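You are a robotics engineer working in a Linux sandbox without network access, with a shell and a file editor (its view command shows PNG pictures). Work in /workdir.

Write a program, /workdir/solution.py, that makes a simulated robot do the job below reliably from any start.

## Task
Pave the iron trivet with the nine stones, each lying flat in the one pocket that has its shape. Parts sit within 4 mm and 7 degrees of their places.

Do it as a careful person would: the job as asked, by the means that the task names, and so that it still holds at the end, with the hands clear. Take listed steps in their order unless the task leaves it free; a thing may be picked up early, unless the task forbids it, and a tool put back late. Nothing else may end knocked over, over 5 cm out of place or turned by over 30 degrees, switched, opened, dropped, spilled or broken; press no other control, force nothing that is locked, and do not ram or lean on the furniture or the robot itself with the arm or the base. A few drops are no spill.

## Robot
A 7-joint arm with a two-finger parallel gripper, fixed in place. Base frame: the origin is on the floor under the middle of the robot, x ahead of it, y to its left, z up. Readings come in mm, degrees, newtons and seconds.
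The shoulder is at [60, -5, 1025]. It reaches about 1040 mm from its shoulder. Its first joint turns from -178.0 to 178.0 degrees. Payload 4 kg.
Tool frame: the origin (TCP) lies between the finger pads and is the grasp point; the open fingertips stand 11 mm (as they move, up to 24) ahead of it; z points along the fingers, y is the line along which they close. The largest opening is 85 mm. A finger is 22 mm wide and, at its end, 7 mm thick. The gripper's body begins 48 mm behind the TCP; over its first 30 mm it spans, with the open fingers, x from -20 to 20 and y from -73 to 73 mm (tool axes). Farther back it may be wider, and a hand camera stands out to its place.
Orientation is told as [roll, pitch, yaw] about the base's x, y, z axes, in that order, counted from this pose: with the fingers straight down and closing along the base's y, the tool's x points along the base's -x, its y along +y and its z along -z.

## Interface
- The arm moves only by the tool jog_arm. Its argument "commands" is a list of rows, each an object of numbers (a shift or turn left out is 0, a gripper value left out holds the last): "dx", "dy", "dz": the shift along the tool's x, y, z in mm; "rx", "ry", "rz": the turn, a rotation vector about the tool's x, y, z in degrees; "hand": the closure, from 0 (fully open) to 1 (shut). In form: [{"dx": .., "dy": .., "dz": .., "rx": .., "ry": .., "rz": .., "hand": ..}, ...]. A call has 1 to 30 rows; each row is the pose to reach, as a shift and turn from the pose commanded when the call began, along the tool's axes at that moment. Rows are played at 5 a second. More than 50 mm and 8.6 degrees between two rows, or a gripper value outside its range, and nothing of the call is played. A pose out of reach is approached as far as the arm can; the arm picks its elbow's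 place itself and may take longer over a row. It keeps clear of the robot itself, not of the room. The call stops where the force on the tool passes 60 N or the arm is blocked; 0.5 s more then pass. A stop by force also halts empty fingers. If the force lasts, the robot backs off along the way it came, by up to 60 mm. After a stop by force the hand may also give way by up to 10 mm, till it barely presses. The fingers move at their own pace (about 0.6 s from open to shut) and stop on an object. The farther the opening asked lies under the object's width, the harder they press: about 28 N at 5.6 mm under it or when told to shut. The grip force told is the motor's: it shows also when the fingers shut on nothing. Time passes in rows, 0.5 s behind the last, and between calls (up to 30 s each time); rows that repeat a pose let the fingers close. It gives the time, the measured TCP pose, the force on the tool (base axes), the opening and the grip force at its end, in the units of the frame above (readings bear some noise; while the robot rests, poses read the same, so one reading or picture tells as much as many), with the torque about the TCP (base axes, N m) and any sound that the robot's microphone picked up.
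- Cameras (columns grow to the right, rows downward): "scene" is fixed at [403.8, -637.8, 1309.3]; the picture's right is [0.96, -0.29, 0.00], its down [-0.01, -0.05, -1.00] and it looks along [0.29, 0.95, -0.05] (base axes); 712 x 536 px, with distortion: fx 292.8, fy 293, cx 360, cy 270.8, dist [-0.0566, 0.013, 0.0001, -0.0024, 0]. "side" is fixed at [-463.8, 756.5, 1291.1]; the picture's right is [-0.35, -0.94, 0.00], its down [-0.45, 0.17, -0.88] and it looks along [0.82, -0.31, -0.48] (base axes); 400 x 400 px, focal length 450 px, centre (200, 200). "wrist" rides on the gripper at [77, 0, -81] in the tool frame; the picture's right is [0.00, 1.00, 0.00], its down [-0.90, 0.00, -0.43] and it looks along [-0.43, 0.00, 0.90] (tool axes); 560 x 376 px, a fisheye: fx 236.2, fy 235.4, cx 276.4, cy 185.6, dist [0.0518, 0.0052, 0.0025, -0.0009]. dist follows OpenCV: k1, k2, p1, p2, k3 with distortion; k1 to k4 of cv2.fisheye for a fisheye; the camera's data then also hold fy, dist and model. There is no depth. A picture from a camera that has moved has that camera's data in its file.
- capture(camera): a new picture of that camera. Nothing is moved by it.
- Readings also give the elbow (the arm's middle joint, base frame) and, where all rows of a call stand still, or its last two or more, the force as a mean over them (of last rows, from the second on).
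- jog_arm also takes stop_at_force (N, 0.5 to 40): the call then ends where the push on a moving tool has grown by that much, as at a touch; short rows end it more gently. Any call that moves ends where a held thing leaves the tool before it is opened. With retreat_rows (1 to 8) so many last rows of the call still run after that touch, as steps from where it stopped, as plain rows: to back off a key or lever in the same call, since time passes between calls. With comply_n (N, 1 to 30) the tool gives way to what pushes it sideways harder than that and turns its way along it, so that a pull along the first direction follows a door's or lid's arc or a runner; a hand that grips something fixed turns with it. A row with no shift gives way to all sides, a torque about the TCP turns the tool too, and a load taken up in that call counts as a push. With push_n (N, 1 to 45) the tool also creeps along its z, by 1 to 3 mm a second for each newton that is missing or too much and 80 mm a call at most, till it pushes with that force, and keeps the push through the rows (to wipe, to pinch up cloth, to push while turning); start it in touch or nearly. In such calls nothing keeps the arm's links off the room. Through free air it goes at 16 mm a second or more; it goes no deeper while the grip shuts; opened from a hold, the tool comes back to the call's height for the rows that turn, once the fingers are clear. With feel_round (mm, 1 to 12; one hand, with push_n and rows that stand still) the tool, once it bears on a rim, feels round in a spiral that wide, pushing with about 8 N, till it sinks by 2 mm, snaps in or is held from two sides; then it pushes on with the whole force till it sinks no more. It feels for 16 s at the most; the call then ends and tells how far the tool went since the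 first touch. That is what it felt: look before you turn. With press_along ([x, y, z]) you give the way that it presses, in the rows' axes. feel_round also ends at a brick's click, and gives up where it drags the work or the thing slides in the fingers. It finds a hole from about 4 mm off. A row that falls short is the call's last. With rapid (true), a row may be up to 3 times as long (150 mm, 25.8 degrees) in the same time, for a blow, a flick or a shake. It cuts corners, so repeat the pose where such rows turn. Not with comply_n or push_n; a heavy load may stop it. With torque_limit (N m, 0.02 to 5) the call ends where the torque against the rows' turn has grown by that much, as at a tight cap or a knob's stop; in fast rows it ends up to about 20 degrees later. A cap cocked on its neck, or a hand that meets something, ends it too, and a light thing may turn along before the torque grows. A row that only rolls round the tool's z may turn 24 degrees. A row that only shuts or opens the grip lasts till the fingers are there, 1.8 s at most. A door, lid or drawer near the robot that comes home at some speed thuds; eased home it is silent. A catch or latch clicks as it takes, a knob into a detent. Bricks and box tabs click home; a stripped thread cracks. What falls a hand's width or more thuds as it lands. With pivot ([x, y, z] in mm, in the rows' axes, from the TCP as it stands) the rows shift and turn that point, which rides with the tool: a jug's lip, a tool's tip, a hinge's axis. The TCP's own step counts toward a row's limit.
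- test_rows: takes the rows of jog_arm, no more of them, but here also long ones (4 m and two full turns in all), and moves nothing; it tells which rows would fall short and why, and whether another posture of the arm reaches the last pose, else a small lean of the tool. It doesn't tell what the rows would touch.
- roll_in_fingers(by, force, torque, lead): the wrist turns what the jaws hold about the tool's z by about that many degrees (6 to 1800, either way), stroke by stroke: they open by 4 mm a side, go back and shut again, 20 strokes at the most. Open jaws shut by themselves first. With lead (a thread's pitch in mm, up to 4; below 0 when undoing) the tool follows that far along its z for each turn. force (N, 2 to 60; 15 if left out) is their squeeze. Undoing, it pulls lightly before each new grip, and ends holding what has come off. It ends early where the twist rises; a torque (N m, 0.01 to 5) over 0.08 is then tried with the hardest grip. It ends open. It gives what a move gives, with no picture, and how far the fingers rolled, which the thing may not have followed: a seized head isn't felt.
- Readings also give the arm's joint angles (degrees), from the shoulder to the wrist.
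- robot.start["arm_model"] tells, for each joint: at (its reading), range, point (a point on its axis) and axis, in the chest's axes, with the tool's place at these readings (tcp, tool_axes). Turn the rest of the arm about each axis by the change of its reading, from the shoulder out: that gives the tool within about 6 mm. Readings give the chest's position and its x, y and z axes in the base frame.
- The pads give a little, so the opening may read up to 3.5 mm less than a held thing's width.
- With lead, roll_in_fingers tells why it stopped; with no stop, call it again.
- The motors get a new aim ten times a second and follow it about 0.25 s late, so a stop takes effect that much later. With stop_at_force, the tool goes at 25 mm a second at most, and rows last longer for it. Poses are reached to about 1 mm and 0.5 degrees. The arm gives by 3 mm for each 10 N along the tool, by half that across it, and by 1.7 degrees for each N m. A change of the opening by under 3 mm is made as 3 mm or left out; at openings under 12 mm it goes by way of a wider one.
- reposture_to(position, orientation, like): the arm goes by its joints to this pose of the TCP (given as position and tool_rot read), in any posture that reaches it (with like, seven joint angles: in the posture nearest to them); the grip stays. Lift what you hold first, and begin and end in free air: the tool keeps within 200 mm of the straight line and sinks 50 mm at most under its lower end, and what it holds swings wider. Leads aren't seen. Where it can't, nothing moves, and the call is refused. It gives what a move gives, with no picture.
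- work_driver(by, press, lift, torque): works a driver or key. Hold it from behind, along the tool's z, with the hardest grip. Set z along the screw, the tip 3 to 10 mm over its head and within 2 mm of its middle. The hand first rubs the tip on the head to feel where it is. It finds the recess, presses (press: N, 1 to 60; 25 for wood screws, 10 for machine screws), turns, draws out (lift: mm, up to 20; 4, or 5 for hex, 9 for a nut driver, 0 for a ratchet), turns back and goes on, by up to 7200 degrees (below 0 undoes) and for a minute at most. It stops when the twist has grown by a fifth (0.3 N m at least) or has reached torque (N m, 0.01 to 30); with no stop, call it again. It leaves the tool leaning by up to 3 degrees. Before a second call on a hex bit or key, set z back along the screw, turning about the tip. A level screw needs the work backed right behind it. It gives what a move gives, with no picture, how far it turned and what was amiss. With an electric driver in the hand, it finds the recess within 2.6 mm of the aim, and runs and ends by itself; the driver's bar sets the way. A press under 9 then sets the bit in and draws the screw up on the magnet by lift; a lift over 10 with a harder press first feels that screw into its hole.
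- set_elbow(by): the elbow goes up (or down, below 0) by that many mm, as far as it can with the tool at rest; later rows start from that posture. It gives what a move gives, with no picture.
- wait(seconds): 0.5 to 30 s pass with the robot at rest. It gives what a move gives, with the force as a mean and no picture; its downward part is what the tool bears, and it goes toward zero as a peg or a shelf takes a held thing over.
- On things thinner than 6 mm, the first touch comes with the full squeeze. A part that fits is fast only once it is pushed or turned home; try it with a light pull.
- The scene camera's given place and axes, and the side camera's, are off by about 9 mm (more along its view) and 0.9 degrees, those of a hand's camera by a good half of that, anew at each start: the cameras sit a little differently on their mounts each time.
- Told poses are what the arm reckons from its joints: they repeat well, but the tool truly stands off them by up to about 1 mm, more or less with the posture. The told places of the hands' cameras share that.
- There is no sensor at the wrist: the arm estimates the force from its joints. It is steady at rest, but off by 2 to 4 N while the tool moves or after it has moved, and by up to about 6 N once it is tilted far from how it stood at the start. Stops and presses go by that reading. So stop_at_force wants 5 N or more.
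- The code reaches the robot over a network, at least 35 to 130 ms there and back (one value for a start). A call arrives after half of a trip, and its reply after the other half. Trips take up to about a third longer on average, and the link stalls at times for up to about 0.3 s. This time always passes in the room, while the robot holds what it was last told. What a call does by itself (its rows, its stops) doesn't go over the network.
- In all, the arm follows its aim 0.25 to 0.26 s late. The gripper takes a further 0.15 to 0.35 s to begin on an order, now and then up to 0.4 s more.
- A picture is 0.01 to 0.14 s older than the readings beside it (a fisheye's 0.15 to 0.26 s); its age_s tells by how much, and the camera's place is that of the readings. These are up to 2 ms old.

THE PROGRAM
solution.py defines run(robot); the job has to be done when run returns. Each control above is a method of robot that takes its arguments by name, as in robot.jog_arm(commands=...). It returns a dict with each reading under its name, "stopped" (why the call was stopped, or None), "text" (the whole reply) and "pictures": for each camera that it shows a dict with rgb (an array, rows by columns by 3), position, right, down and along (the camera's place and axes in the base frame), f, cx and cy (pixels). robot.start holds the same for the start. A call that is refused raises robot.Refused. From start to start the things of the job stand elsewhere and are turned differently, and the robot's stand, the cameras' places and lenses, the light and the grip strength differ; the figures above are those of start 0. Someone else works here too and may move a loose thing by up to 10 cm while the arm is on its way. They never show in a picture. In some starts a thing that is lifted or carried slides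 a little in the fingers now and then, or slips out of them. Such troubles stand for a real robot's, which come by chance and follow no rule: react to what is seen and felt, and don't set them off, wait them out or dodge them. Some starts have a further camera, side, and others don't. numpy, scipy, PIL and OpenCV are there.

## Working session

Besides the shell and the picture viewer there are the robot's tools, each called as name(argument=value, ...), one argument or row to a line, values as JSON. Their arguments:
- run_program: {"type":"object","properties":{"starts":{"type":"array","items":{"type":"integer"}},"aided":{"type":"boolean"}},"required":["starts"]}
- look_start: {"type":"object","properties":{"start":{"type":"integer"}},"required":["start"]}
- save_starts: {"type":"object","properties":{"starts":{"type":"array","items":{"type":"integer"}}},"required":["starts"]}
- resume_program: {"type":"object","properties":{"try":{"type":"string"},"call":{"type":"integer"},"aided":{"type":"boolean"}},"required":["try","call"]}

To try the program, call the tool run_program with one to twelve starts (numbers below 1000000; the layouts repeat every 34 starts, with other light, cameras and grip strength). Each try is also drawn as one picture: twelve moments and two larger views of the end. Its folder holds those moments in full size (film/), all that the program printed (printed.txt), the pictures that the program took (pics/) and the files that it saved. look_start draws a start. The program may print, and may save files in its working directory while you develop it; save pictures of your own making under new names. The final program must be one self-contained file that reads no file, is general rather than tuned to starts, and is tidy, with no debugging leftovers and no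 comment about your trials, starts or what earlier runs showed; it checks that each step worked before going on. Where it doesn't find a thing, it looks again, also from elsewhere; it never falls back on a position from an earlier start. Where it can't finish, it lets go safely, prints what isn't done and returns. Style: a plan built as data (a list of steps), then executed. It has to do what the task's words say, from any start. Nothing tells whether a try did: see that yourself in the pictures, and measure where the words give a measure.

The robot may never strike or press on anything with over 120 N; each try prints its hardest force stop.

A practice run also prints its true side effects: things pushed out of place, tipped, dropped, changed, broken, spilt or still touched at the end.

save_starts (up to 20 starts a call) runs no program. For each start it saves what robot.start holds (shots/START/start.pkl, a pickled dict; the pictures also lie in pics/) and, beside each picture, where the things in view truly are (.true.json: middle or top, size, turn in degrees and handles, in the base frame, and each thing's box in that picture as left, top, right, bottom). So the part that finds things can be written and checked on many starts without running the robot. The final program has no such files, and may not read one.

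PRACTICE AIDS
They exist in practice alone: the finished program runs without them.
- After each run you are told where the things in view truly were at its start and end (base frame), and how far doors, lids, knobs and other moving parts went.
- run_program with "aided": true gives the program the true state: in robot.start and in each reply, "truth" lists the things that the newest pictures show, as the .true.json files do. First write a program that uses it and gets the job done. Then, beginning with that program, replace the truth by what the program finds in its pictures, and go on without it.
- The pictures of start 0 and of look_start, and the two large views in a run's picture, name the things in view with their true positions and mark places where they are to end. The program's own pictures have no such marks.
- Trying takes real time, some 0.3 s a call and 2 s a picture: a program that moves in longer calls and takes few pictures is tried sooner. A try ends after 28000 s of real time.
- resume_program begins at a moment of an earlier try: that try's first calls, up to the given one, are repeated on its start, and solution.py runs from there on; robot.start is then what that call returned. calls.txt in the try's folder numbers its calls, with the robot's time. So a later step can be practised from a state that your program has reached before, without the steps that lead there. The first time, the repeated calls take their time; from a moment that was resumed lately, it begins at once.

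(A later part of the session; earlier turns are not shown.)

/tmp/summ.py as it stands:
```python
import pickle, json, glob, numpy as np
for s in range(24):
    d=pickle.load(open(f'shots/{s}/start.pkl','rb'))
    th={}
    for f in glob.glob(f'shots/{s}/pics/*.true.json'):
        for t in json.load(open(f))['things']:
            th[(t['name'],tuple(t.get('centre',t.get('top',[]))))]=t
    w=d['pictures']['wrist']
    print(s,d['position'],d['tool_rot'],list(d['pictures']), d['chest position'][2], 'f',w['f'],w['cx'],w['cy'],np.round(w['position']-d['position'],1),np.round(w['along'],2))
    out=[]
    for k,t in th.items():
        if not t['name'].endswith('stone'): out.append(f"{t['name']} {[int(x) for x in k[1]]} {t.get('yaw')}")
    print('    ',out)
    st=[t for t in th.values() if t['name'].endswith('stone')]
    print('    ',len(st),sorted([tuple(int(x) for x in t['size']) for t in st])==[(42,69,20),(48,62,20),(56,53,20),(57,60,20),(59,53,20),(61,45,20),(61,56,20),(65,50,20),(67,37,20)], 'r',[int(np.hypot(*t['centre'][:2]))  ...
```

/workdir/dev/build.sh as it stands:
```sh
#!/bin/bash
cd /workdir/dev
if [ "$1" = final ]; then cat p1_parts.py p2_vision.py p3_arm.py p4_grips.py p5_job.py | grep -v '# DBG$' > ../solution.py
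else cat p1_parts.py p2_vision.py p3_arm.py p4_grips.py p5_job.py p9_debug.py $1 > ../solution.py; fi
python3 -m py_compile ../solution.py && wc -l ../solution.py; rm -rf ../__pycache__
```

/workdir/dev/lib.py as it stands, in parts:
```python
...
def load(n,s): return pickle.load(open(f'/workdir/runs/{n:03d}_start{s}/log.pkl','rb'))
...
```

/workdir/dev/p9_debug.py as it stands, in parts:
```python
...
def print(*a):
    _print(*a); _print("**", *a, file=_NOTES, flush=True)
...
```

```bash
cd /workdir/dev && sed -n 1,420p p5_job.py
```

```text
# ---------------------------------------------------------------------------- the job

TABLE_GUESS = 760.0     # a dining table's height, to begin the search with; the true one is measured
SURE = 0.72             # the agreement of edges from which a part is taken as found,
LIKELY = 0.6            # and as still being where it is expected
CLEARANCE = 20.0        # under a carried stone
ATTEMPTS = 7            # for each stone


class Setback(Exception):
    """A step did not work out; the plan has to be made anew."""


def viewpoint(spot, height, turn=0.0, lean=12.0, aside=0.0):
    """A tool pose from which the camera, "height" over the spot, sees it clear of the fingers."""
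    heading = azimuth(spot) + turn
    tool = tool_pose((0, 0, 0), heading, lean)
    camera = (spot + (0, 0, height) + toward(heading) * height * np.tan(np.radians(13 - lean))
              + toward(heading + 90) * aside)
    return within_reach(pose_of(camera - apply(tool, CAMERA_ON_TOOL)) @ tool)


def misfit(stone, pose, goal):
    """How far the stone's corners are from where they would be at the goal: sideways, and in height."""
    shifts = apply(inverse(goal) @ pose, stone.bottom) - stone.bottom
    return np.linalg.norm(shifts[:, :2], axis=1).max(), np.abs(shifts[:, 2]).max()


def merit(fit, enough=0.7):
    """A fit's score, lowered if too little of the part is in view."""
    return fit.score * min(1, fit.seen / enough)


def crowding(spare):
    """The cost of having only so much room beside the fingers."""
    return np.inf if spare < -1.2 else 0.5 * max(0.0, 2.5 - spare) ** 2


def clusters(points, reach):
    """The points in groups, each point within "reach" of another of its group."""
    groups = []
    for point in points:
        near = [group for group in groups if min(np.linalg.norm(point - other) for other in group) < reach]
        groups = [group for group in groups if not any(group is other for other in near)] + [sum(near, [point])]
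    return groups


class Job:
    """What is known of the table, and the steps that a plan is made of."""

    def __init__(self, robot):
        self.robot = robot
        self.arm = Arm(robot)
        self.grips = {stone: grips_of(stone) for stone in STONES}
        self.mount = np.eye(4)
        self.trivet = None      # its pose
        self.trivet_in_doubt = True
        self.calibrated = False
        self.loose = {}         # stone: pose
        self.seated = {}        # stone: pose in the trivet's frame
        self.last_seen = {}     # stone: position
        self.unfound = set()    # stones that the last search did not find
        self.failed_grips = []  # tool poses at which a stone could not be taken
        self.floors = []        # outlines of tray floor where a stone may be set down
        self.held = None        # the stone in the hand,
        self.in_hand = None     # its pose in the tool frame,
        self.taken_from = None  # and where it lay
        self.inspected = False
        self.setbacks = dict.fromkeys([None, *STONES], 0)

    # ------------------------------------------------------------------------ what lies where

    @property
    def table(self):
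        return TABLE_GUESS if self.trivet is None else self.trivet[2, 3] - TRIVET_HEIGHT

    @property
    def tray_level(self):
        """The height of the top of a stone that lies on a tray."""
        return self.table + TRAY_FLOOR + STONE_HEIGHT

    def stones_about(self, but=None):
        poses = {**self.loose, **{stone: self.trivet @ pose for stone, pose in self.seated.items()}}
        return [(stone, pose) for stone, pose in poses.items() if stone is not but]

    def safe_height(self):
        """Over everything that lies about, with room to spare."""
        tops = [apply(pose, stone.top)[:, 2].max() for stone, pose in self.stones_about()]
        return max([self.table + TRIVET_HEIGHT + STONE_HEIGHT - POCKET_DEPTH, *tops]) + CLEARANCE

    def is_seated(self, stone, pose):
        """A stone that is not flat in its pocket has an edge on the rim, a whole pocket's depth too high."""
        return max(misfit(stone, pose, self.trivet @ stone.seat)) < POCKET_DEPTH / 2

    def missing(self):
        return [stone for stone in STONES if stone not in self.loose and stone not in self.seated]

    def record(self, stone, pose):
        self.forget(stone)
        self.unfound.discard(stone)
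        self.last_seen[stone] = pose[:3, 3]
        if self.is_seated(stone, pose):
            self.seated[stone] = inverse(self.trivet) @ pose
        else:
            self.loose[stone] = pose

    def forget(self, stone):
        self.loose.pop(stone, None)
        self.seated.pop(stone, None)

    def over_trivet(self, pose):
        return cv2.pointPolygonTest(np.float32(TRIVET_OUTLINE), tuple((inverse(self.trivet) @ pose)[:2, 3]), True) > 8

    def could_lie(self, stone, pose):
        """Whether a stone can rest so. Empty pockets and flat things that share its outline lie too low."""
        ground = self.table + (TRIVET_HEIGHT - POCKET_DEPTH if self.over_trivet(pose) else 0)
        return ground - 4 < apply(pose, stone.bottom)[:, 2].min() < self.table + 55 and tilt_of(pose) < 50

    # ------------------------------------------------------------------------ moving and looking

    def lowest_point(self, tool):
        points = finger_points(self.arm.opening)
        if self.held:
            points = np.vstack([points, apply(self.in_hand, self.held.skin)])
        return apply(tool, points)[:, 2].min()

    def above(self, tool):
        return raised(tool, max(0, self.safe_height() - self.lowest_point(tool)))

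    def check_hold(self):
        if self.held and not self.arm.gripping:
            self.last_seen[self.held] = apply(self.arm.pose, self.in_hand[:3, 3])
            self.held = None
            raise Setback("the stone slipped out of the fingers")

    def rise(self):
        if self.safe_height() - self.lowest_point(self.arm.aim) > 3:
            self.arm.line(within_reach(self.above(self.arm.aim)), step=12)
            self.check_hold()

    def go(self, goal, opening=None):
        """Rises, and travels to the goal over everything that lies about."""
        self.rise()
        for _ in range(2):
            arrived = self.arm.travel(goal, opening, 28 if self.held else 40)
            self.check_hold()
            if arrived:
                return
        raise Setback("the arm did not get there")

    def look(self):
        return Picture(self.robot.capture(camera="wrist")["pictures"]["wrist"], self.arm.reading, self.mount)

    def look_from(self, *viewpoints):
        pictures = []
        for tool in viewpoints:
            self.go(tool, FULL_OPENING)
            pictures.append(self.look())
        return pictures

    def fit_stone(self, stone, pictures, guess, spread, reaches=(6, 4, 3, 2, 2), frame=None):
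        """Fits a stone, leaving out the edges that are sunk in the trivet or lie under another stone."""
        showing = (stone.wire.kind == TOP) | (TRIVET.distance(self.trivet, apply(guess, stone.wire.points)) > -1.5)
        covers = [apply(pose, other.skin) for other, pose in self.stones_about(but=stone)
                  if pose[2, 3] > guess[2, 3] + 5 and np.linalg.norm(pose[:2, 3] - guess[:2, 3]) < 60]
        masks = [picture.between_fingers if stone is self.held else picture.without(covers) if covers else picture.clear
                 for picture in pictures]
        return fit_wire(list(zip(pictures, masks)), Wire(*(column[showing] for column in stone.wire)),
                        guess, spread, reaches, frame)

    def measure(self, stone, pictures, guess):
        """Fits a loose stone. It is taken to lie flat, and on a tray, unless the pictures clearly say otherwise."""
        free = max((self.fit_stone(stone, pictures, guess, FREE, reaches) for reaches in ((3, 2, 2), (7, 5, 3, 2, 2))),
                   key=merit)
        flat = self.fit_stone(stone, pictures, levelled(free.pose), FLAT_ANY_HEIGHT, (4, 3, 2, 2))
        if tilt_of(free.pose) > 5 and free.score > flat.score + 0.05:
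            return free
        rise = self.tray_level - flat.pose[2, 3]
        if -5 < rise < 3.5 and not self.over_trivet(flat.pose):
            return flat._replace(pose=self.fit_stone(stone, pictures, raised(flat.pose, rise), FLAT, (4, 3, 2)).pose)
        return flat

    def trivet_mask(self, picture, stones):
        clouds = [apply(pose, stone.skin) for stone, pose in stones]
        if self.held:
            clouds.append(apply(picture.tool @ self.in_hand, self.held.skin))
        return picture.without(clouds)

    def place_trivet(self, pose):
        """Takes over where the trivet stands; its height stays as it was measured from several sides."""
        height = self.trivet[2, 3] if self.calibrated else pose[2, 3]
        self.trivet = levelled(raised(pose, height - pose[2, 3]))

    def follow_trivet(self, picture):
        """The trivet's pose in this picture, or None if it is not where it was."""
        fit = fit_wire([(picture, self.trivet_mask(picture, self.stones_about()))], trivet_wire(self.seated),
                       self.trivet, (3, 3, 0.4, 0.08, 0.08, 1), (5, 3, 2, 2))
        note("  trivet", inverse(self.trivet) @ fit.pose, fit.score, fit.seen)  # DBG
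        if fit.score < 0.5 or fit.seen < 0.05:
            return None
        self.place_trivet(fit.pose)
        return fit.pose

    def spot_trivet(self, picture, around, half):
        """Searches a picture for the trivet, along with the stones that are seated in it."""
        wire = wire_of(trivet_wire(self.seated),
                       *(edge_run(apply(pose, stone.top)[:, :2], 2.5, TOP, stone.seat[2, 3], -STONE_HEIGHT)
                         for stone, pose in self.seated.items()))
        mask = self.trivet_mask(picture, self.loose.items())

        def best_of(guesses):
            return max((fit_wire([(picture, mask)], wire, guess, FLAT_ANY_HEIGHT) for guess in guesses),
                       key=lambda fit: merit(fit, 0.4))

        planes = [raised(pose_of(around), rise) for rise in (0, -15, 15)]
        best = best_of(guess for plane in planes for guess in match_outlines(picture, [wire], plane, half, 3, 4, 4, mask)[0])
        best = best_of(best.pose @ pose_of(turn=(0, 0, angle)) for angle in (0, 90, 180, 270))
        note("  spot trivet", best.pose, best.score, best.seen)  # DBG
        return best.pose if best.score > LIKELY and best.seen > 0.3 else None

    def locate(self, spot, least_score):
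        """Looks at a spot from two sides: records the missing stones that show there and checks the known ones."""
        spot = np.array([*spot[:2], self.tray_level])
        pictures = self.look_from(*(viewpoint(spot, 225, aside=aside) for aside in (-60, 60)))
        known = {stone: pose for stone, pose in self.loose.items() if np.linalg.norm(pose[:3, 3] - spot) < 150}
        self.search(pictures, spot, least_score)
        for stone, pose in known.items():
            fit = self.measure(stone, pictures, pose)
            note("   check", stone.name, inverse(pose) @ fit.pose, fit.score, fit.seen)  # DBG
            if fit.score > LIKELY:
                self.record(stone, fit.pose)
            elif fit.seen > 0.5:
                self.forget(stone)
        self.search(pictures, spot, least_score)

    def search(self, pictures, spot, least_score):
        """Records the missing stones that all the pictures show near the spot."""
        wanted, found = self.missing(), []
        for picture, rise in zip(pictures, (0, 12)) if wanted else ():
            matches = match_outlines(picture, [stone.wire for stone in wanted], raised(pose_of(spot), rise),
                                     170, 2, 6, 6, picture.clear)
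            for stone, guesses in zip(wanted, matches):
                for guess in guesses:
                    fit = self.fit_stone(stone, [picture], guess, (10, 10, 10, 3, 3, 10), (4, 3, 2))
                    if fit.score > 0.45:
                        found.append((stone, self.measure(stone, pictures, fit.pose)))
        note("  search", spot, [(s.name, sorted([round(f.score, 2) for t, f in found if t is s])[-4:]) for s in wanted])  # DBG
        for stone, fit in sorted(found, key=lambda entry: -merit(entry[1])):
            if (merit(fit) > least_score and stone in self.missing() and self.could_lie(stone, fit.pose)
                    and all(gap(fit.pose, pose)[0] > 16 for _, pose in self.stones_about())):
                self.record(stone, fit.pose)
                note("   found", stone.name, fit.pose, stone in self.seated, fit.score)  # DBG

    def glimpse(self, spot):
        """Where a picture from high over the spot seems to show the missing stones."""
        picture, = self.look_from(viewpoint(spot, 370))
        wanted, places = self.missing(), []
        matches = match_outlines(picture, [stone.wire for stone in wanted], pose_of((*spot[:2], self.tray_level)),
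                                 480, 2, 6, 6, picture.clear)
        for stone, guesses in zip(wanted, matches):
            taken = [self.trivet @ stone.seat] + [pose for _, pose in self.stones_about()]
            fits = [self.fit_stone(stone, [picture], guess, (10, 10, 0.5, 0.01, 0.01, 10), (3, 2, 2))
                    for guess in guesses if all(np.linalg.norm((guess - pose)[:2, 3]) > 20 for pose in taken)]
            places += [fit.pose[:3, 3] for fit in sorted(fits, key=merit)[-1:] if merit(fit) > LIKELY]
        note("  glimpse", [np.round(p) for p in places])  # DBG
        return places

    # ------------------------------------------------------------------------ choosing grips

    def pick_opening(self, stone, pose, grip):
        """The opening with which the fingers come down round the stone, and the room that this leaves them."""
        obstacles = self.stones_about(but=stone) + [(TRIVET, raised(self.trivet, -4))]
        best = (-np.inf, 0)
        for extra in (18, 12, 8, RELEASE):
            opening = min(grip.width + extra, FULL_OPENING)
            points = apply(pose @ grip.hold, finger_points(opening))
            spare = min(room(points, obstacles), points[:, 2].min() - self.table, extra / 2)
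            best = max(best, (spare, opening))
        return best[1], best[0]

    def pick_cost(self, stone, pose, grip):
        tool = pose @ grip.hold
        cost = strain(tool, raised(tool, 45))
        if cost < np.inf:
            cost += crowding(self.pick_opening(stone, pose, grip)[1])
        for failed in self.failed_grips:
            if np.linalg.norm((failed - tool)[:3, 3]) < 25 and abs(failed[:3, 1] @ tool[:3, 1]) > 0.95:
                cost += 8
        return cost + grip.cost

    def can_pick(self, stone):
        return any(self.pick_cost(stone, self.loose[stone], grip) < np.inf for grip in self.grips[stone])

    def seat_rooms(self, stone, grip):
        """The arm's strain in seating the stone with this grip, and the fingers' room from each other seat."""
        tool = self.trivet @ stone.seat @ grip.hold
        points = apply(stone.seat @ grip.hold, finger_points(grip.width + RELEASE))
        return strain(tool, raised(tool, 40)), [room(points, [(other, other.seat)]) for other in STONES]

    def options(self, stone):
        """For each grip: the cost of picking, the strain of seating, and the cost of each neighbour's being there."""
        pose = self.loose.get(stone)
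        picks = np.array([grip.cost if pose is None else self.pick_cost(stone, pose, grip)
                          for grip in self.grips[stone]])
        strains, rooms = zip(*(self.seat_rooms(stone, grip) for grip in self.grips[stone]))
        return picks, np.array(strains), np.vectorize(crowding)(rooms)

    def best_route(self, stone, options, present):
        """The cheapest (cost, grip, whether to set the stone down and grip it anew) with these stones seated."""
        picks, strains, crowds = options
        seats = strains + crowds[:, [other in present for other in STONES]].max(1, initial=0)
        grips = self.grips[stone]
        direct = picks + seats
        relayed = picks.min() + min(seats + [grip.cost for grip in grips]) + 3 + 0.3 * (len(STONES) - len(present))
        if direct.min() <= relayed:
            return direct.min(), grips[direct.argmin()], False
        return relayed, grips[picks.argmin()], True

    def routes(self, stones):
        """The stones as (stone, grip, regrip), in the order that leaves the fingers the most room."""
        options = {stone: self.options(stone) for stone in stones}
        in_the_way = {stone for stone in stones if self.loose[stone][2, 3] > self.tray_level + 6
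                      or room(apply(self.loose[stone], stone.skin), [(TRIVET, raised(self.trivet, 15))]) < 5}
        best = {frozenset(): (0.0, [])}
        for _ in stones:
            longer = {}
            for done, (cost, order) in best.items():
                for stone in (stone for stone in stones if stone not in done):
                    extra, grip, regrip = self.best_route(stone, options[stone], done | set(self.seated))
                    total = cost + min(extra, 1000) + 50 * len(in_the_way - done - {stone})
                    if total < longer.get(done | {stone}, (np.inf,))[0]:
                        longer[done | {stone}] = (total, order + [(stone, grip, regrip)])
            best = longer
        return best[frozenset(stones)][1]

    def resting_place(self, stone):
        """A free place on a tray for the held stone from which it can be gripped well for its pocket."""
        hold = inverse(self.in_hand)
        others = self.stones_about() + [(TRIVET, raised(self.trivet, 15))]
        _, strains, crowds = self.options(stone)
        seats = (strains + crowds[:, [other in self.seated for other in STONES]].max(1, initial=0)
                 + [grip.cost for grip in self.grips[stone]])
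        onward = [(seats[i], self.grips[stone][i]) for i in np.argsort(seats)[:6]]

        def free(points):
            return min(room(points, others), 30)

        spots = [(np.array([x, y, self.tray_level]), floor) for floor in self.floors
                 for x in np.arange(floor[:, 0].min(), floor[:, 0].max(), 15)
                 for y in np.arange(floor[:, 1].min(), floor[:, 1].max(), 15)]
        ring = np.array([38 * toward(angle) for angle in range(0, 360, 30)]) - (0, 0, 5)
        spots.sort(key=lambda entry: abs(distance_out(entry[0]) - 570) / 30 - free(entry[0] + ring)
                   - 3 * min(0, cv2.pointPolygonTest(entry[1], tuple(entry[0][:2]), True) - 33))
        best = (np.inf, self.taken_from)
        for spot, _ in spots[:5]:
            for angle in range(0, 360, 15):
                pose = pose_of(spot, (0, 0, angle))
                cost = strain(pose @ hold, raised(pose @ hold, 45))
                if cost < np.inf:
                    points = np.vstack([apply(pose, stone.skin), apply(pose @ hold, finger_points(self.arm.opening + 10))])
                    cost += 2 * crowding(free(points) - 4)
                    cost += min(100, *(seat + strain(pose @ grip.hold, raised(pose @ grip.hold, 45))
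                                       for seat, grip in onward))
                    if cost < best[0]:
                        best = (cost, pose)
        note("  resting place", best[0], best[1])  # DBG
        return best[1]

    # ------------------------------------------------------------------------ steps that look

    def take_posture(self):
        """Puts the elbow up and the wrist straight, well over the table."""
        self.withdraw(240)
        side = azimuth(self.arm.pose[:3, 3])
        for out, height, turn in ((430, 50, 0), (380, 100, 0), (480, 50, -20), (480, 50, 20)):
            goal = tool_pose(SHOULDER + out * toward(side + turn) + (0, 0, height), side + turn, 12)
            if self.arm.take_posture(goal):
                return
        if not self.arm.in_posture():
            raise Setback("the arm is not in its working posture")

    def find_trivet(self):
        """Looks where the trivet was; else searches the table from high up, and then looks closely."""
        def rough_places():
            if self.trivet is not None:
                yield self.trivet[:3, 3]
            side = azimuth(self.arm.pose[:3, 3])
            for turn in (0, 30, -30, 60, -60):
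                spot = SHOULDER + 600 * toward(np.clip(side + turn, -45, 95))
                spot[2] = self.table + TRIVET_HEIGHT
                seen = self.spot_trivet(*self.look_from(viewpoint(spot, 380)), spot, 480)
                if seen is not None:
                    yield seen[:3, 3]

        for place in rough_places():
            pose = self.spot_trivet(*self.look_from(viewpoint(place, 250)), place, 150)
            if pose is not None:
                self.place_trivet(pose)
                self.trivet_in_doubt = False
                return
        raise Setback("the trivet was not found")

    def calibrate_camera(self):
        """Measures how the camera sits on the hand, from views of the trivet with the hand turned and leaning."""
        sightings = []
        middle = self.trivet[:3, 3]
        for turn, lean in ((0, 8), (80, -12), (80, 33), (-80, 33), (-80, -12)):
            picture, = self.look_from(viewpoint(middle, 195, turn, lean))
            pose = self.spot_trivet(picture, middle, 120)
            if pose is not None:
                sightings.append((picture, pose))
        if len(sightings) >= 4:
            mount, trivet, miss = calibrate(sightings, trivet_wire())
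            note("  calibrated", mount[:3, 3], turn_of(mount), trivet, miss)  # DBG
            if miss < 0.9:
                self.mount, self.trivet, self.calibrated = mount, levelled(trivet), True
                return
        raise Setback("the views of the trivet do not agree")

    def find_stones(self):
```

```bash
cd /workdir/dev && sed -n 421,900p p5_job.py; cat p9_debug.py x_drop.py lib.py summ.py view.py ed.py
```

```text
        """Looks where the missing stones were last seen, then over the whole table, then closely place by place."""
        def visit(places, least_score=SURE):
            for group in sorted(clusters(places, 135), key=lambda group: azimuth(group[0])):
                if self.missing():
                    self.locate((np.min(group, 0) + np.max(group, 0)) / 2, least_score)

        def last_places():
            return [self.last_seen[stone] for stone in self.missing() if stone in self.last_seen]

        def beside_trivet(aside, beyond=0):
            return self.trivet[:3, 3] + aside * toward(side + 90) + beyond * toward(side)

        side = azimuth(self.trivet[:3, 3])
        visit(last_places())
        for aside in (0, 300, -300):
            if self.missing():
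                visit(self.glimpse(beside_trivet(aside)))
        visit(last_places(), LIKELY)
        for beyond in (0, 140):
            visit([beside_trivet(aside, beyond) for aside in (-340, -170, 0, 170, 340)], LIKELY + 0.05)
        if not self.floors:
            self.note_floors()
        self.unfound = set(self.missing())
        for stone in self.unfound:
            print(f"{stone.name}: not found")
            self.setbacks[stone] += 2

    def note_floors(self):
        """What lies between the stones of one tray is that tray's floor."""
        for group in clusters([pose[:3, 3] for pose in self.loose.values()], 135):
            corners = [apply(pose, stone.top)[:, :2] for stone, pose in self.loose.items()
                       if any(np.array_equal(pose[:3, 3], point) for point in group)]
            self.floors.append(cv2.convexHull(np.vstack(corners).astype(np.float32))[:, 0])

    def inspect(self):
        """Measures every seated stone from three sides."""
        pictures = self.look_from(*(viewpoint(self.trivet[:3, 3], height, lean=lean, aside=aside)
                                    for height, lean, aside in ((200, 5, -75), (200, 5, 75), (260, 22, 0))))
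        if any(self.follow_trivet(picture) is None for picture in pictures):
            raise Setback("the trivet has been moved")
        for stone in list(self.seated):
            fit = self.fit_stone(stone, pictures, self.trivet @ stone.seat, FREE)
            note("  inspect", stone.name, inverse(self.trivet @ stone.seat) @ fit.pose, fit.score, misfit(stone, fit.pose, self.trivet @ stone.seat))  # DBG
            if fit.score < LIKELY or not self.is_seated(stone, fit.pose):
                print(f"{stone.name}: it does not seem to lie flat in its pocket")
                self.forget(stone)
                self.setbacks[stone] += 1
        self.inspected = True

    # ------------------------------------------------------------------------ steps that handle a stone

    def pick(self, stone, grip):
        expected = self.loose[stone]
        if self.pick_cost(stone, expected, grip) == np.inf:
            raise Setback("the fingers cannot get at the stone")
        opening, _ = self.pick_opening(stone, expected, grip)
        self.go(within_reach(self.above(expected @ grip.hold)), opening)
        fit = self.measure(stone, [self.look()], expected)
        note("  before pick", inverse(expected) @ fit.pose, fit.score, fit.seen, opening)  # DBG
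        self.forget(stone)
        if merit(fit, 0.5) < LIKELY:
            raise Setback("the stone is not where it was")
        if max(misfit(stone, fit.pose, expected)) > 7:
            self.record(stone, fit.pose)
            raise Setback("the stone lies otherwise than it seemed to")

        self.inspected = False
        grasp = fit.pose @ grip.hold
        self.failed_grips.append(grasp)
        self.arm.line(fit.pose @ raised(grip.hold, GRIP_DEPTH + 8))
        if self.arm.feel(grasp, 3) > 5:
            raise Setback("the fingers met something on the way down")
        self.arm.set_fingers(0)
        note("  grip", grip.width, self.arm.opening, self.arm.reading["grip_force"], inverse(grasp) @ self.arm.pose)  # DBG
        if not self.arm.gripping or abs(self.arm.opening - grip.width) > 7:
            self.arm.set_fingers(opening)
            raise Setback("the fingers did not close on the stone")
        self.failed_grips.pop()
        self.held, self.taken_from = stone, fit.pose
        self.in_hand = inverse(self.arm.pose) @ fit.pose
        self.rise()
        self.see_in_hand(self.look())

    def see_in_hand(self, picture):
        """Measures how the stone sits in the fingers. It can slide along the pads and swing between them."""
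        stone, expected = self.held, picture.tool @ self.in_hand
        pads = picture.tool @ pose_of((0, 0, tip_length(picture.opening) - 5))

        def rank(fit):
            return merit(fit) - 0.007 * min(12, max(misfit(stone, fit.pose, expected)))

        fits = [self.fit_stone(stone, [picture], expected, (2, 0.8, 1.5, 0.5, 2, 1.5), reaches, pads)
                for reaches in ((2, 2, 2), (4, 3, 2, 2), (8, 5, 3, 2, 2))]
        if max(fits, key=rank).score < 0.82:
            guesses = [pads @ pose_of((slide, 0, sink), (0, swing, 0)) @ inverse(pads) @ expected
                       for slide in (0, -6, 6, -12, 12) for sink in (0, 6) for swing in (0, -10, 10, -22, 22, -36, 36)]
            fits += [self.fit_stone(stone, [picture], guess, (5, 0.8, 5, 0.5, 6, 1.5), (7, 4, 3, 2, 2), pads)
                     for guess in guesses]
        fit = max(fits, key=rank)
        note("  in hand", inverse(pads) @ fit.pose @ inverse(expected) @ pads, fit.score, fit.seen, picture.opening)  # DBG
        if fit.score < 0.55:
            self.arm.reading = self.robot.wait(seconds=0.5)
            self.check_hold()
            raise Setback("the stone cannot be made out in the fingers")
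        self.in_hand = inverse(picture.tool) @ fit.pose

    def aim_at_pocket(self, stone):
        """Looks at the held stone and the trivet together; gives the stone's seat, or None if the trivet is gone."""
        picture = self.look()
        self.see_in_hand(picture)
        trivet = self.follow_trivet(picture)
        if trivet is None:
            return None
        seat = trivet @ stone.seat
        tool = seat @ inverse(self.in_hand)
        fingers = apply(tool, finger_points(self.arm.opening + RELEASE + 1))
        note("  aim", strain(tool), room(fingers, self.stones_about()), fingers[:, 2].min() - trivet[2, 3])  # DBG
        if posture(tool)[0] > STRETCH_LIMIT + 5 or posture(tool)[1] < BEND_LIMIT - 8:
            raise Setback("the pocket is out of reach with this grip")
        if room(fingers, self.stones_about()) < -1.5 or fingers[:, 2].min() < trivet[2, 3] - 4.5:
            raise Setback("the fingers have no room with this grip")
        if room(apply(raised(seat, 5), stone.skin), self.stones_about()) < 0:
            raise Setback("another stone lies over the pocket")
        return seat

    def carry(self, stone):
        """Brings the stone over its pocket, turned to fit. If the trivet has been moved, finds it from higher up."""
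        for _ in range(3):
            self.go(within_reach(self.above(self.trivet @ stone.seat @ inverse(self.in_hand))))
            if self.aim_at_pocket(stone) is not None:
                return
            self.go(within_reach(raised(self.arm.aim, 110)))
            pose = self.spot_trivet(self.look(), self.trivet[:3, 3], 200)
            if pose is None:
                break
            self.place_trivet(pose)
        raise Setback("the trivet is not where it was")

    def insert(self, stone):
        """Lines the stone up just over the rim and lowers it by feel, until it is seen to be in the pocket."""
        hover = POCKET_DEPTH + 3
        for _ in range(6):
            self.arm.feel(raised(self.trivet @ stone.seat @ inverse(self.in_hand), hover), 5, 12)
            self.check_hold()
            seat = self.aim_at_pocket(stone)
            if seat is None:
                self.carry(stone)
            elif max(misfit(stone, self.arm.pose @ self.in_hand, raised(seat, hover))) < 2.5 and self.lower(stone, seat):
                return
        raise Setback("the stone does not go into its pocket")

    def lower(self, stone, seat):
        """Lowers the stone from just over the rim; tells whether it went in, and else lifts it again."""
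        tool = seat @ inverse(self.in_hand)
        for _ in range(3):
            note("  line up", misfit(stone, self.arm.pose @ self.in_hand, seat))  # DBG
            if misfit(stone, self.arm.pose @ self.in_hand, seat)[0] < 0.5:
                break
            self.arm.line(raised(tool, POCKET_DEPTH + 2.5))
        over_ribs = self.trivet[2, 3] + 0.5 - apply(tool, finger_points(self.arm.opening))[:, 2].min()
        self.arm.feel(raised(tool, max(over_ribs, 0)), 1.2)
        self.check_hold()
        note("  down", inverse(seat) @ self.arm.pose @ self.in_hand, self.arm.reading["contact_force"])  # DBG
        self.see_in_hand(self.look())
        sideways, height = misfit(stone, self.arm.pose @ self.in_hand, seat)
        note("  in pocket", inverse(seat) @ self.arm.pose @ self.in_hand, height, sideways)  # DBG
        if height < POCKET_DEPTH - 2.5 and sideways < 3:
            return True
        self.arm.line(raised(self.arm.aim, 8), step=6)
        self.check_hold()
        self.see_in_hand(self.look())
        return False

    def let_go(self, extra):
        """Opens the fingers a little and rises clear of the stone."""
        self.last_seen[self.held] = apply(self.arm.pose, self.in_hand[:3, 3])
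        self.held = None
        for more in (1, 4, 10):
            self.arm.set_fingers(min(FULL_OPENING, self.arm.opening + extra + more))
            if self.arm.reading["grip_force"] < 3:
                break
        note("  let go", self.arm.opening, self.arm.reading["grip_force"])  # DBG
        self.arm.line(raised(self.arm.aim, GRIP_DEPTH + 4), step=6)
        self.rise()

    def release(self, stone):
        self.let_go(RELEASE)
        seat = self.trivet @ stone.seat
        fit = self.fit_stone(stone, [self.look()], seat, (3, 3, 0.3, 0.3, 0.3, 3), (4, 3, 2, 2))
        note("  released", inverse(seat) @ fit.pose, fit.score, fit.seen)  # DBG
        if fit.score < SURE or not self.is_seated(stone, fit.pose):
            raise Setback("the stone does not seem to lie flat in its pocket")
        self.record(stone, fit.pose)

    def set_down(self, stone):
        """Lays the held stone on a tray, to be gripped anew."""
        tool = within_reach(self.resting_place(stone) @ inverse(self.in_hand))
        self.go(within_reach(self.above(tool)))
        self.arm.feel(raised(tool, 12), 5)
        self.arm.feel(raised(tool, -7), 2.5)
        self.setbacks[stone] += 0.5
        self.check_hold()
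        self.let_go(10)

    # ------------------------------------------------------------------------ safety

    def free_hand(self):
        """Puts down whatever the hand holds: on a tray if the arm gets there, else gently where it is."""
        try:
            if self.held:
                self.set_down(self.held)
        except (Setback, self.robot.Refused):
            if self.held:
                drop = self.lowest_point(self.arm.aim) - self.table
                self.arm.feel(raised(self.arm.aim, -drop), 3, 6)
                self.let_go(10)

    def withdraw(self, height):
        """Takes the empty hand up to at least this height over the table."""
        self.free_hand()
        self.rise()
        lacking = self.table + height - self.arm.pose[2, 3]
        if lacking > 0:
            self.arm.line(within_reach(raised(self.arm.aim, lacking)), step=30)


# ---------------------------------------------------------------------------- the plan

# "stone" is the one that a setback in this step counts against.
Step = namedtuple("Step", "action arguments stone")


def make_plan(job):
    """The steps that lead on from what is known now; empty when nothing is left to do."""
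    wanted = [stone for stone in STONES if stone not in job.seated and job.setbacks[stone] < ATTEMPTS]
    found = [stone for stone in wanted if stone in job.loose]
    sought = [stone for stone in wanted if stone not in found and not (found and stone in job.unfound)]
    needs = [(job.take_posture, job.trivet is None or not job.arm.in_posture()),
             (job.find_trivet, job.trivet_in_doubt),
             (job.calibrate_camera, not job.calibrated),
             (job.find_stones, sought)]
    plan = [Step(action, (), None) for action, needed in needs if needed]
    if plan:
        return plan

    for stone, grip, regrip in job.routes([stone for stone in found if job.can_pick(stone)] or found):
        plan.append(Step(job.pick, (stone, grip), stone))
        if regrip:
            return plan + [Step(job.set_down, (stone,), stone)]
        plan += [Step(action, (stone,), stone) for action in (job.carry, job.insert, job.release)]
    if plan or not job.inspected:
        plan.append(Step(job.inspect, (), None))
    return plan


def execute(job, plan):
    """Carries out the steps up to the first setback, which leaves the hand empty."""
    for step in plan:
        note(step.action.__name__, step.stone.name if step.stone else "", job.arm.reading["clock"], job.arm.reading["joint angles"], *([g.width, g.cost, tilt_of(g.hold @ TOOL_DOWN)] for g in step.arguments if isinstance(g, Grip)))  # DBG
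        try:
            step.action(*step.arguments)
        except (Setback, job.robot.Refused) as setback:
            print(f"{step.stone.name if step.stone else step.action.__name__}: {setback}")
            job.setbacks[step.stone] += 1
            job.trivet_in_doubt = True
            job.free_hand()
            return


def run(robot):
    job = Job(robot)
    for _ in range(80):
        plan = make_plan(job)
        if not plan or job.setbacks[None] > ATTEMPTS:
            break
        execute(job, plan)
    job.withdraw(150)
    left = [stone.name for stone in STONES if stone not in job.seated]
    print("Not in their pockets: " + ", ".join(left) if left else "All nine stones lie in their pockets.")


import pickle
def _fmt(a):
    if isinstance(a, np.ndarray) and a.shape == (4, 4):
        return "<%.2f %.2f %.2f | %.2f %.2f %.2f>" % (*a[:3, 3], *turn_of(a))
    if isinstance(a, (float, np.floating)):
        return "%.2f" % a
    if isinstance(a, np.ndarray):
        return str(np.round(a, 2).tolist())
    if isinstance(a, (list, tuple)):
        return "[" + " ".join(_fmt(x) for x in a) + "]"
    return str(a)
_NOTES = open("notes.txt", "w")
_print = print
def note(*a):
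    _print(*(_fmt(x) for x in a), file=_NOTES, flush=True)
def print(*a):
    _print(*a); _print("**", *a, file=_NOTES, flush=True)
_LOG = []
_look, _run, _play = Job.look, run, Arm.play
def _dlook(self):
    r = self.robot.capture(camera="wrist")
    p = Picture(r["pictures"]["wrist"], self.arm.reading, self.mount)
    _LOG.append(dict(data=r["pictures"]["wrist"], reading={k: v for k, v in self.arm.reading.items() if k not in ("pictures", "truth")},
                     mount=self.mount, trivet=self.trivet, held=self.held and self.held.name, in_hand=self.in_hand,
                     seated={s.name: q for s, q in self.seated.items()}, loose={s.name: q for s, q in self.loose.items()}, truth=r.get("truth")))
    note("  [pic %d]" % (len(_LOG) - 1))
    return p
def _dplay(self, poses, opening=None, **o):
    ok = _play(self, poses, opening, **o)
    if not ok:
        note("  !stop", self.reading["stopped"], _fmt(inverse(poses[-1]) @ self.pose), self.reading["contact_force"], self.reading["joint angles"], self.reading["clock"])
    extra = [l for l in self.reading["text"].split("\n") if "sound" in l or "heard" in l]
    if extra: note("  !", extra)
    return ok
Job.look, Arm.play = _dlook, _dplay
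def run(robot):
    try:
        _run(robot)
    finally:
        pickle.dump(_LOG, open("log.pkl", "wb"))

import random
_carry = Job.carry
_drops = [0]
def _dcarry(self, stone):
    if _drops[0] == 0 and not self.seated: random.seed(int(self.trivet[0, 3] * 1000))
    if _drops[0] < 7 and self.setbacks[stone] < 2 and random.random() < 0.55:
        _drops[0] += 1
        goal = within_reach(self.above(self.trivet @ stone.seat @ inverse(self.in_hand)))
        poses = [self.arm.aim] + pace(sweep(self.arm.aim, goal), 28) + [goal]
        k = random.randint(1, len(poses) - 2)
        self.arm.play(poses[:k])
        self.arm.play(poses[k:k + 4], min(85, self.arm.opening + 12))
        note("  ! test drop", self.arm.pose)
        self.check_hold()
    _carry(self, stone)
Job.carry = _dcarry
import sys,pickle,glob,cv2,numpy as np
np.set_printoptions(precision=2,suppress=True,linewidth=160)
def note(*a): pass
for f in ('p1_parts','p2_vision','p3_arm','p4_grips','p5_job'): exec(open(f'/workdir/dev/{f}.py').read())
BY={s.name:s for s in STONES}
def load(n,s): return pickle.load(open(f'/workdir/runs/{n:03d}_start{s}/log.pkl','rb'))
def pic(e): return Picture(e['data'],e['reading'],e['mount'])
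def fm(a): return "<%.2f %.2f %.2f | %.2f %.2f %.2f>" % (*a[:3, 3], *turn_of(a))
def crop(p,items,centre=None,half=110,k=3,label=''):
    im=cv2.resize(p.data['rgb'][:,:,::-1],None,fx=k,fy=k,interpolation=cv2.INTER_CUBIC)
    for stone,pose,col in items:
        for ring in (stone.top,stone.bottom):
            pts=np.linspace(ring,np.roll(ring,-1,0),8).reshape(-1,3)
            for u in p.project(apply(pose,pts)): cv2.circle(im,(int((u[0]+.5)*k),int((u[1]+.5)*k)),2 if ring is stone.top else 1,col,-1)
    c=p.project(items[0][1][:3,3]) if centre is None else np.array(centre)
    im=cv2.getRectSubPix(im,(2*half*k,2*half*k),(float(c[0]*k),float(c[1]*k)))
    cv2.putText(im,label,(5,20),0,.6,(0,255,0),2)
    return im
def sheet(ims,n=3):
    ims=list(ims)
    while len(ims)%n: ims.append(ims[0]*0)
    cv2.imwrite('/tmp/v/a.jpg',np.vstack([np.hstack(ims[i:i+n]) for i in range(0,len(ims),n)]),[1,90])
def resid(p,wire,pose,mask,half=80,k=3,label=''):
    im=cv2.resize(p.data['rgb'][:,:,::-1],None,fx=k,fy=k,interpolation=cv2.INTER_CUBIC)
    e=p.edges(wire,pose,2,mask); m=p.project(apply(pose,e.points))
    for u,w,o in zip(m,e.weights,e.offsets):
        col=(0,255,0) if w>.5 and abs(o)<.7 else (255,0,0) if w<=.5 else (0,0,255)
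        cv2.circle(im,(int((u[0]+.5)*k),int((u[1]+.5)*k)),1,col,-1)
    c=p.project(pose[:3,3])
    im=cv2.getRectSubPix(im,(2*half*k,2*half*k),(float(c[0]*k),float(c[1]*k)))
    cv2.putText(im,label,(5,20),0,.6,(0,255,0),2)
    return im
import sys,glob,re,numpy as np
for run in sorted(glob.glob(f'/workdir/runs/{int(sys.argv[1]):03d}_*')):
    L=open(run+'/notes.txt').read().split('\n'); print('=====',run.split('/')[-1])
    step='';pic=''
    for l in L:
        if l and not l.startswith((' ','*')): step=' '.join(l.split('[')[0].split()); continue
        if '[pic' in l: pic=l.strip(); continue
        nums=[float(x) for x in re.findall(r'-?\d+\.\d+',l)]
        show=l.startswith('**') or '!' in l or 'resting' in l
        if l.startswith('  in hand'): show=np.linalg.norm(nums[:3])>3.5 or np.linalg.norm(nums[3:6])>5 or nums[6]<0.72
        if l.startswith('  trivet'): show=np.linalg.norm(nums[:3])>2.5 or nums[6]<0.75
        if l.startswith('  before pick'): show=np.linalg.norm(nums[:3])>3 or nums[6]<0.72
        if l.startswith('  released'): show=np.linalg.norm(nums[:3])>1.8 or nums[6]<0.75
        if l.startswith('  in pocket'): show=nums[6]>4 or nums[7]>2.3
        if l.startswith('  inspect'): show=nums[6]<0.78 or nums[7]>3 or nums[8]>3
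        if l.startswith('  grip'): show=abs(nums[0]-nums[1])>1.5
        if l.startswith('  spot'): show=nums[6]<0.78
        if l.startswith('   found'): show=nums[-1]<0.75 or abs(nums[3])+abs(nums[4])>1
        if show: print(step,pic,l.strip().replace('; the commanded pose now lies on the row\'s line, as far along as the tool got','').replace('the force on the tool changed by as much as was asked','FORCE').replace('; the commanded pose is now the measured one','')[:170])
import sys,pickle,cv2,numpy as np,glob
a=sys.argv[1].split(":"); run=glob.glob(f"/workdir/runs/{int(a[0]):03d}_start"+(a[1] if len(a)>1 else "*"))[0]; L=pickle.load(open(run+'/log.pkl','rb'))
ims=[]
for i in map(int,sys.argv[2:]):
    im=L[i]['data']['rgb'][:,:,::-1].copy(); cv2.putText(im,str(i),(5,20),0,.7,(0,255,0),2); ims.append(im)
n=3 if len(ims)>4 or len(ims)==3 else 2
while len(ims)%n: ims.append(ims[0]*0)
cv2.imwrite('/tmp/v/a.jpg',np.vstack([np.hstack(ims[i:i+n]) for i in range(0,len(ims),n)]),[1,90])
def sub(f,a,b,n=1):
    s=open(f).read(); assert s.count(a)>=1,(f,a); open(f,'w').write(s.replace(a,b) if n==0 else s.replace(a,b,n))
def between(f,a,b,new):
    s=open(f).read(); i=s.index(a); j=s.index(b,i); open(f,'w').write(s[:i]+new+s[j:])
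f='p5_job.py'
```

```bash
cd /workdir/dev && cp -r /workdir/dev /workdir/dev_backup_0650 2>/dev/null; ./build.sh final && cp ../solution.py /workdir/dev/old/final_v1.py; python3 summ.py 10 | grep -v "^ *$" | awk '/=====/{p=($2 ~ /start7|start13/)} p' | cut -c1-190 | head -90
```

```text
1358 ../solution.py
===== 010_start13
find_stones 36.80 [pic 11] found brown corner <104.87 645.86 784.48 | 0.00 0.00 107.32> False 0.73
_dcarry beige corner 106.60 [pic 19] ! test drop <519.10 299.70 839.90 | 169.38 60.65 0.55>
_dcarry beige corner 106.60 [pic 19] ** beige corner: the stone slipped out of the fingers
find_stones 114.30 [pic 22] found beige corner <549.33 273.12 784.48 | -0.00 0.00 -160.57> False 0.72
_dcarry beige long 166.00 [pic 30] ! test drop <226.50 525.70 840.70 | -146.60 -103.80 -0.55>
_dcarry beige long 166.00 [pic 30] ** beige long: the stone slipped out of the fingers
find_stones 171.00 [pic 33] found beige long <212.30 589.25 789.55 | -4.84 -5.10 -0.82> False 0.83
_dcarry grey corner 188.90 [pic 35] ! test drop <374.70 403.10 844.20 | -89.01 -155.12 -0.31>
_dcarry grey corner 188.90 [pic 35] ** grey corner: the stone slipped out of the fingers
find_stones 196.60 [pic 53] found grey corner <408.20 317.80 787.32 | 8.51 35.05 -61.81> False 0.90
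pick beige corner 278.70 [pic 60] !stop stopped in row 9: the held thing left the tool <0.09 -0.01 -0.43 | 0.12 0.16 0.01> [-0.10 -1.30 -0.10] [34.50 44.50 10.20 78.90 -8.70 57.10 -3.20] 289
pick beige corner 278.70 [pic 60] ** beige corner: the stone slipped out of the fingers
find_stones 292.60 [pic 63] found beige corner <558.31 274.47 787.86 | 10.67 1.22 -130.02> False 0.76
_dcarry beige long 337.10 [pic 71] ! test drop <230.90 448.70 841.00 | 157.39 83.71 -1.39>
_dcarry beige long 337.10 [pic 71] ** beige long: the stone slipped out of the fingers
_dcarry grey block 443.70 [pic 94] ! test drop <432.90 281.20 837.40 | -170.66 -56.44 -0.70>
_dcarry grey block 443.70 [pic 94] ** grey block: the stone slipped out of the fingers
pick grey block 454.60 [pic 98] !stop stopped in row 8: the held thing left the tool <0.07 -0.36 0.37 | 0.24 0.02 -0.01> [-0.80 -1.50 1.30] [31.00 38.00 4.00 93.90 -3.70 48.10 12.10] 465.70
pick grey block 454.60 [pic 98] ** grey block: the stone slipped out of the fingers
find_stones 468.40 [pic 101] found grey block <523.02 249.03 780.70 | 0.00 -0.00 -50.47> False 0.73
pick grey block 473.80 [pic 102] before pick <-0.34 -1.19 3.77 | -0.00 -0.00 0.17> 0.90 1.14 76.19
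_dcarry brown corner 511.40 [pic 109] ! test drop <309.20 311.50 837.90 | -174.43 43.81 -1.03>
_dcarry brown corner 511.40 [pic 109] ** brown corner: the stone slipped out of the fingers
inspect 552.80 [pic 121] inspect brown wedge <-0.51 1.19 -0.76 | 1.10 1.25 0.18> 0.77 [1.96 1.32]
inspect 552.80 [pic 121] inspect beige corner <-0.37 0.76 0.03 | -1.01 1.13 0.18> 0.77 [0.96 0.91]
inspect 552.80 [pic 121] inspect grey block <0.28 1.51 -0.14 | 0.67 1.36 0.14> 0.77 [1.84 1.06]
inspect 552.80 [pic 121] ** All nine stones lie in their pockets.
===== 010_start7
pick grey trapezium 83.70 [pic 16] before pick <-0.35 3.35 4.43 | 0.00 0.00 0.67> 0.49 1.21 80.89
pick grey trapezium 83.70 [pic 16] ** grey trapezium: the stone is not where it was
_dcarry beige corner 199.70 [pic 39] ! test drop <546.10 364.10 840.00 | 178.83 -19.11 0.76>
_dcarry beige corner 199.70 [pic 39] ** beige corner: the stone slipped out of the fingers
_dcarry grey trapezium 285.20 [pic 56] ! test drop <244.20 486.30 836.10 | 153.00 93.39 -1.31>
_dcarry grey trapezium 285.20 [pic 56] ** grey trapezium: the stone slipped out of the fingers
find_stones 293.30 [pic 59] found grey trapezium <180.34 505.25 797.99 | 2.44 -21.27 -11.37> False 0.77
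pick grey trapezium 299.00 [pic 60] before pick <-2.43 -4.27 -11.49 | -1.70 2.30 -0.46> 0.71 1.21 80.89
pick grey trapezium 299.00 [pic 60] ** grey trapezium: the stone lies otherwise than it seemed to
pick grey trapezium 304.30 [pic 62] !stop stopped in row 8: FORCE <0.97 0.11 -6.41 | 0.46 -0.21 0.06> [-0.70 -1.10 0.40] [95.10 44.90 10.40 93.80 19.70 44.40 -41.80] 311.80
pick grey trapezium 304.30 [pic 62] ** grey trapezium: the fingers met something on the way down
find_stones 318.00 [pic 65] found grey trapezium <175.88 505.52 789.24 | 1.81 -18.84 -11.32> False 0.87
_dcarry grey trapezium 336.50 [pic 68] trivet <0.37 0.03 -0.41 | -0.03 0.03 0.09> 0.64 0.39
insert grey trapezium 339.30 [pic 69] trivet <-1.17 0.24 -0.10 | -0.08 -0.05 -0.14> 0.63 0.34
insert grey trapezium 339.30 [pic 69] !stop stopped in row 9: FORCE <-1.33 0.03 -5.73 | 0.12 -0.31 0.10> [0.30 -2.50 -0.10] [52.50 44.90 -21.50 91.10 20.20 48.80 49.70] 345.70
insert grey trapezium 339.30 [pic 70] in pocket <2.38 0.40 0.60 | 0.01 0.18 0.11> 0.70 2.39
_dcarry grey block 367.10 [pic 73] ! test drop <423.80 402.10 837.30 | -169.39 -60.32 -1.73>
_dcarry grey block 367.10 [pic 73] ** grey block: the stone slipped out of the fingers
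_dcarry grey block 389.00 [pic 78] ! test drop <368.80 461.40 838.20 | -164.08 -72.37 -1.94>
_dcarry grey block 389.00 [pic 78] ** grey block: the stone slipped out of the fingers
_dcarry beige corner 469.20 [pic 95] ! test drop <432.30 485.80 839.70 | -99.18 -149.84 -0.69>
_dcarry beige corner 469.20 [pic 95] ** beige corner: the stone slipped out of the fingers
_dcarry beige corner 493.30 [pic 101] trivet <0.59 -0.25 0.12 | -0.00 0.02 -0.08> 0.74 0.28
inspect 511.70 [pic 107] trivet <0.61 -0.35 -0.45 | -0.00 0.01 -0.04> 0.70 0.69
inspect 511.70 [pic 107] ** All nine stones lie in their pockets.
```

```bash
cd /workdir/dev && cat > /tmp/t1.py <<'E'
exec(open('/workdir/dev/lib.py').read())
for s in (7,9,10,13):
    L=load(10,s)
    seen=set()
    for i,e in enumerate(L):
        for t in e['truth'] or []:
            if t.get('tilt',0)>20:
                k=(t.get('name'),round(t['tilt']/5),tuple(np.round(np.array(t['centre'])/10)))
                if k not in seen and not e['held']:
                    seen.add(k); print(s,i,{k:v for k,v in t.items() if k not in('box',)})
print(L[0]['truth'][0])
E
python3 /tmp/t1.py; ls /workdir/runs; ls /workdir/runs/010_start9 | head
```

```text
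9 54 {'name': 'grey stone', 'centre': [599.0, 476.0, 785.0], 'size': [48.0, 62.0, 20.0], 'yaw': -165.0, 'tilt': 36, 'foot_top_z': [754.0, 816.0]}
9 106 {'name': 'beige stone', 'centre': [573.0, 394.0, 783.0], 'size': [61.0, 45.0, 20.0], 'yaw': -127.0, 'tilt': 90, 'foot_top_z': [760.0, 805.0]}
10 27 {'name': 'brown stone', 'centre': [162.0, 623.0, 778.0], 'size': [65.0, 50.0, 20.0], 'yaw': -55.0, 'tilt': 171, 'foot_top_z': [763.0, 794.0]}
10 43 {'name': 'grey stone', 'centre': [422.0, 561.0, 788.0], 'size': [48.0, 62.0, 20.0], 'yaw': 113.0, 'tilt': 180, 'foot_top_z': [778.0, 798.0]}
10 273 {'name': 'grey stone', 'centre': [421.0, 566.0, 788.0], 'size': [48.0, 62.0, 20.0], 'yaw': 99.0, 'tilt': 180, 'foot_top_z': [778.0, 798.0]}
13 36 {'name': 'grey stone', 'centre': [404.0, 318.0, 779.0], 'size': [48.0, 62.0, 20.0], 'yaw': -68.0, 'tilt': 35, 'foot_top_z': [752.0, 805.0]}
{'name': 'iron trivet', 'centre': [306.0, 384.0, 769.0], 'size': [198.0, 198.0, 18.0], 'yaw': -45.0, 'tilt': 0, 'foot_top_z': [760.0, 778.0]}
003_start0
004_start12
005_start8
006_start0
007_start0
008_start1
008_start12
008_start2
008_start4
008_start6
008_start9
009_start14
009_start20
009_start3
009_start5
009_start8
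009_start9
010_start10
010_start13
010_start7
010_start9
calls.txt
film
film.png
log.pkl
notes.txt
pics
printed.txt
solution.py
```

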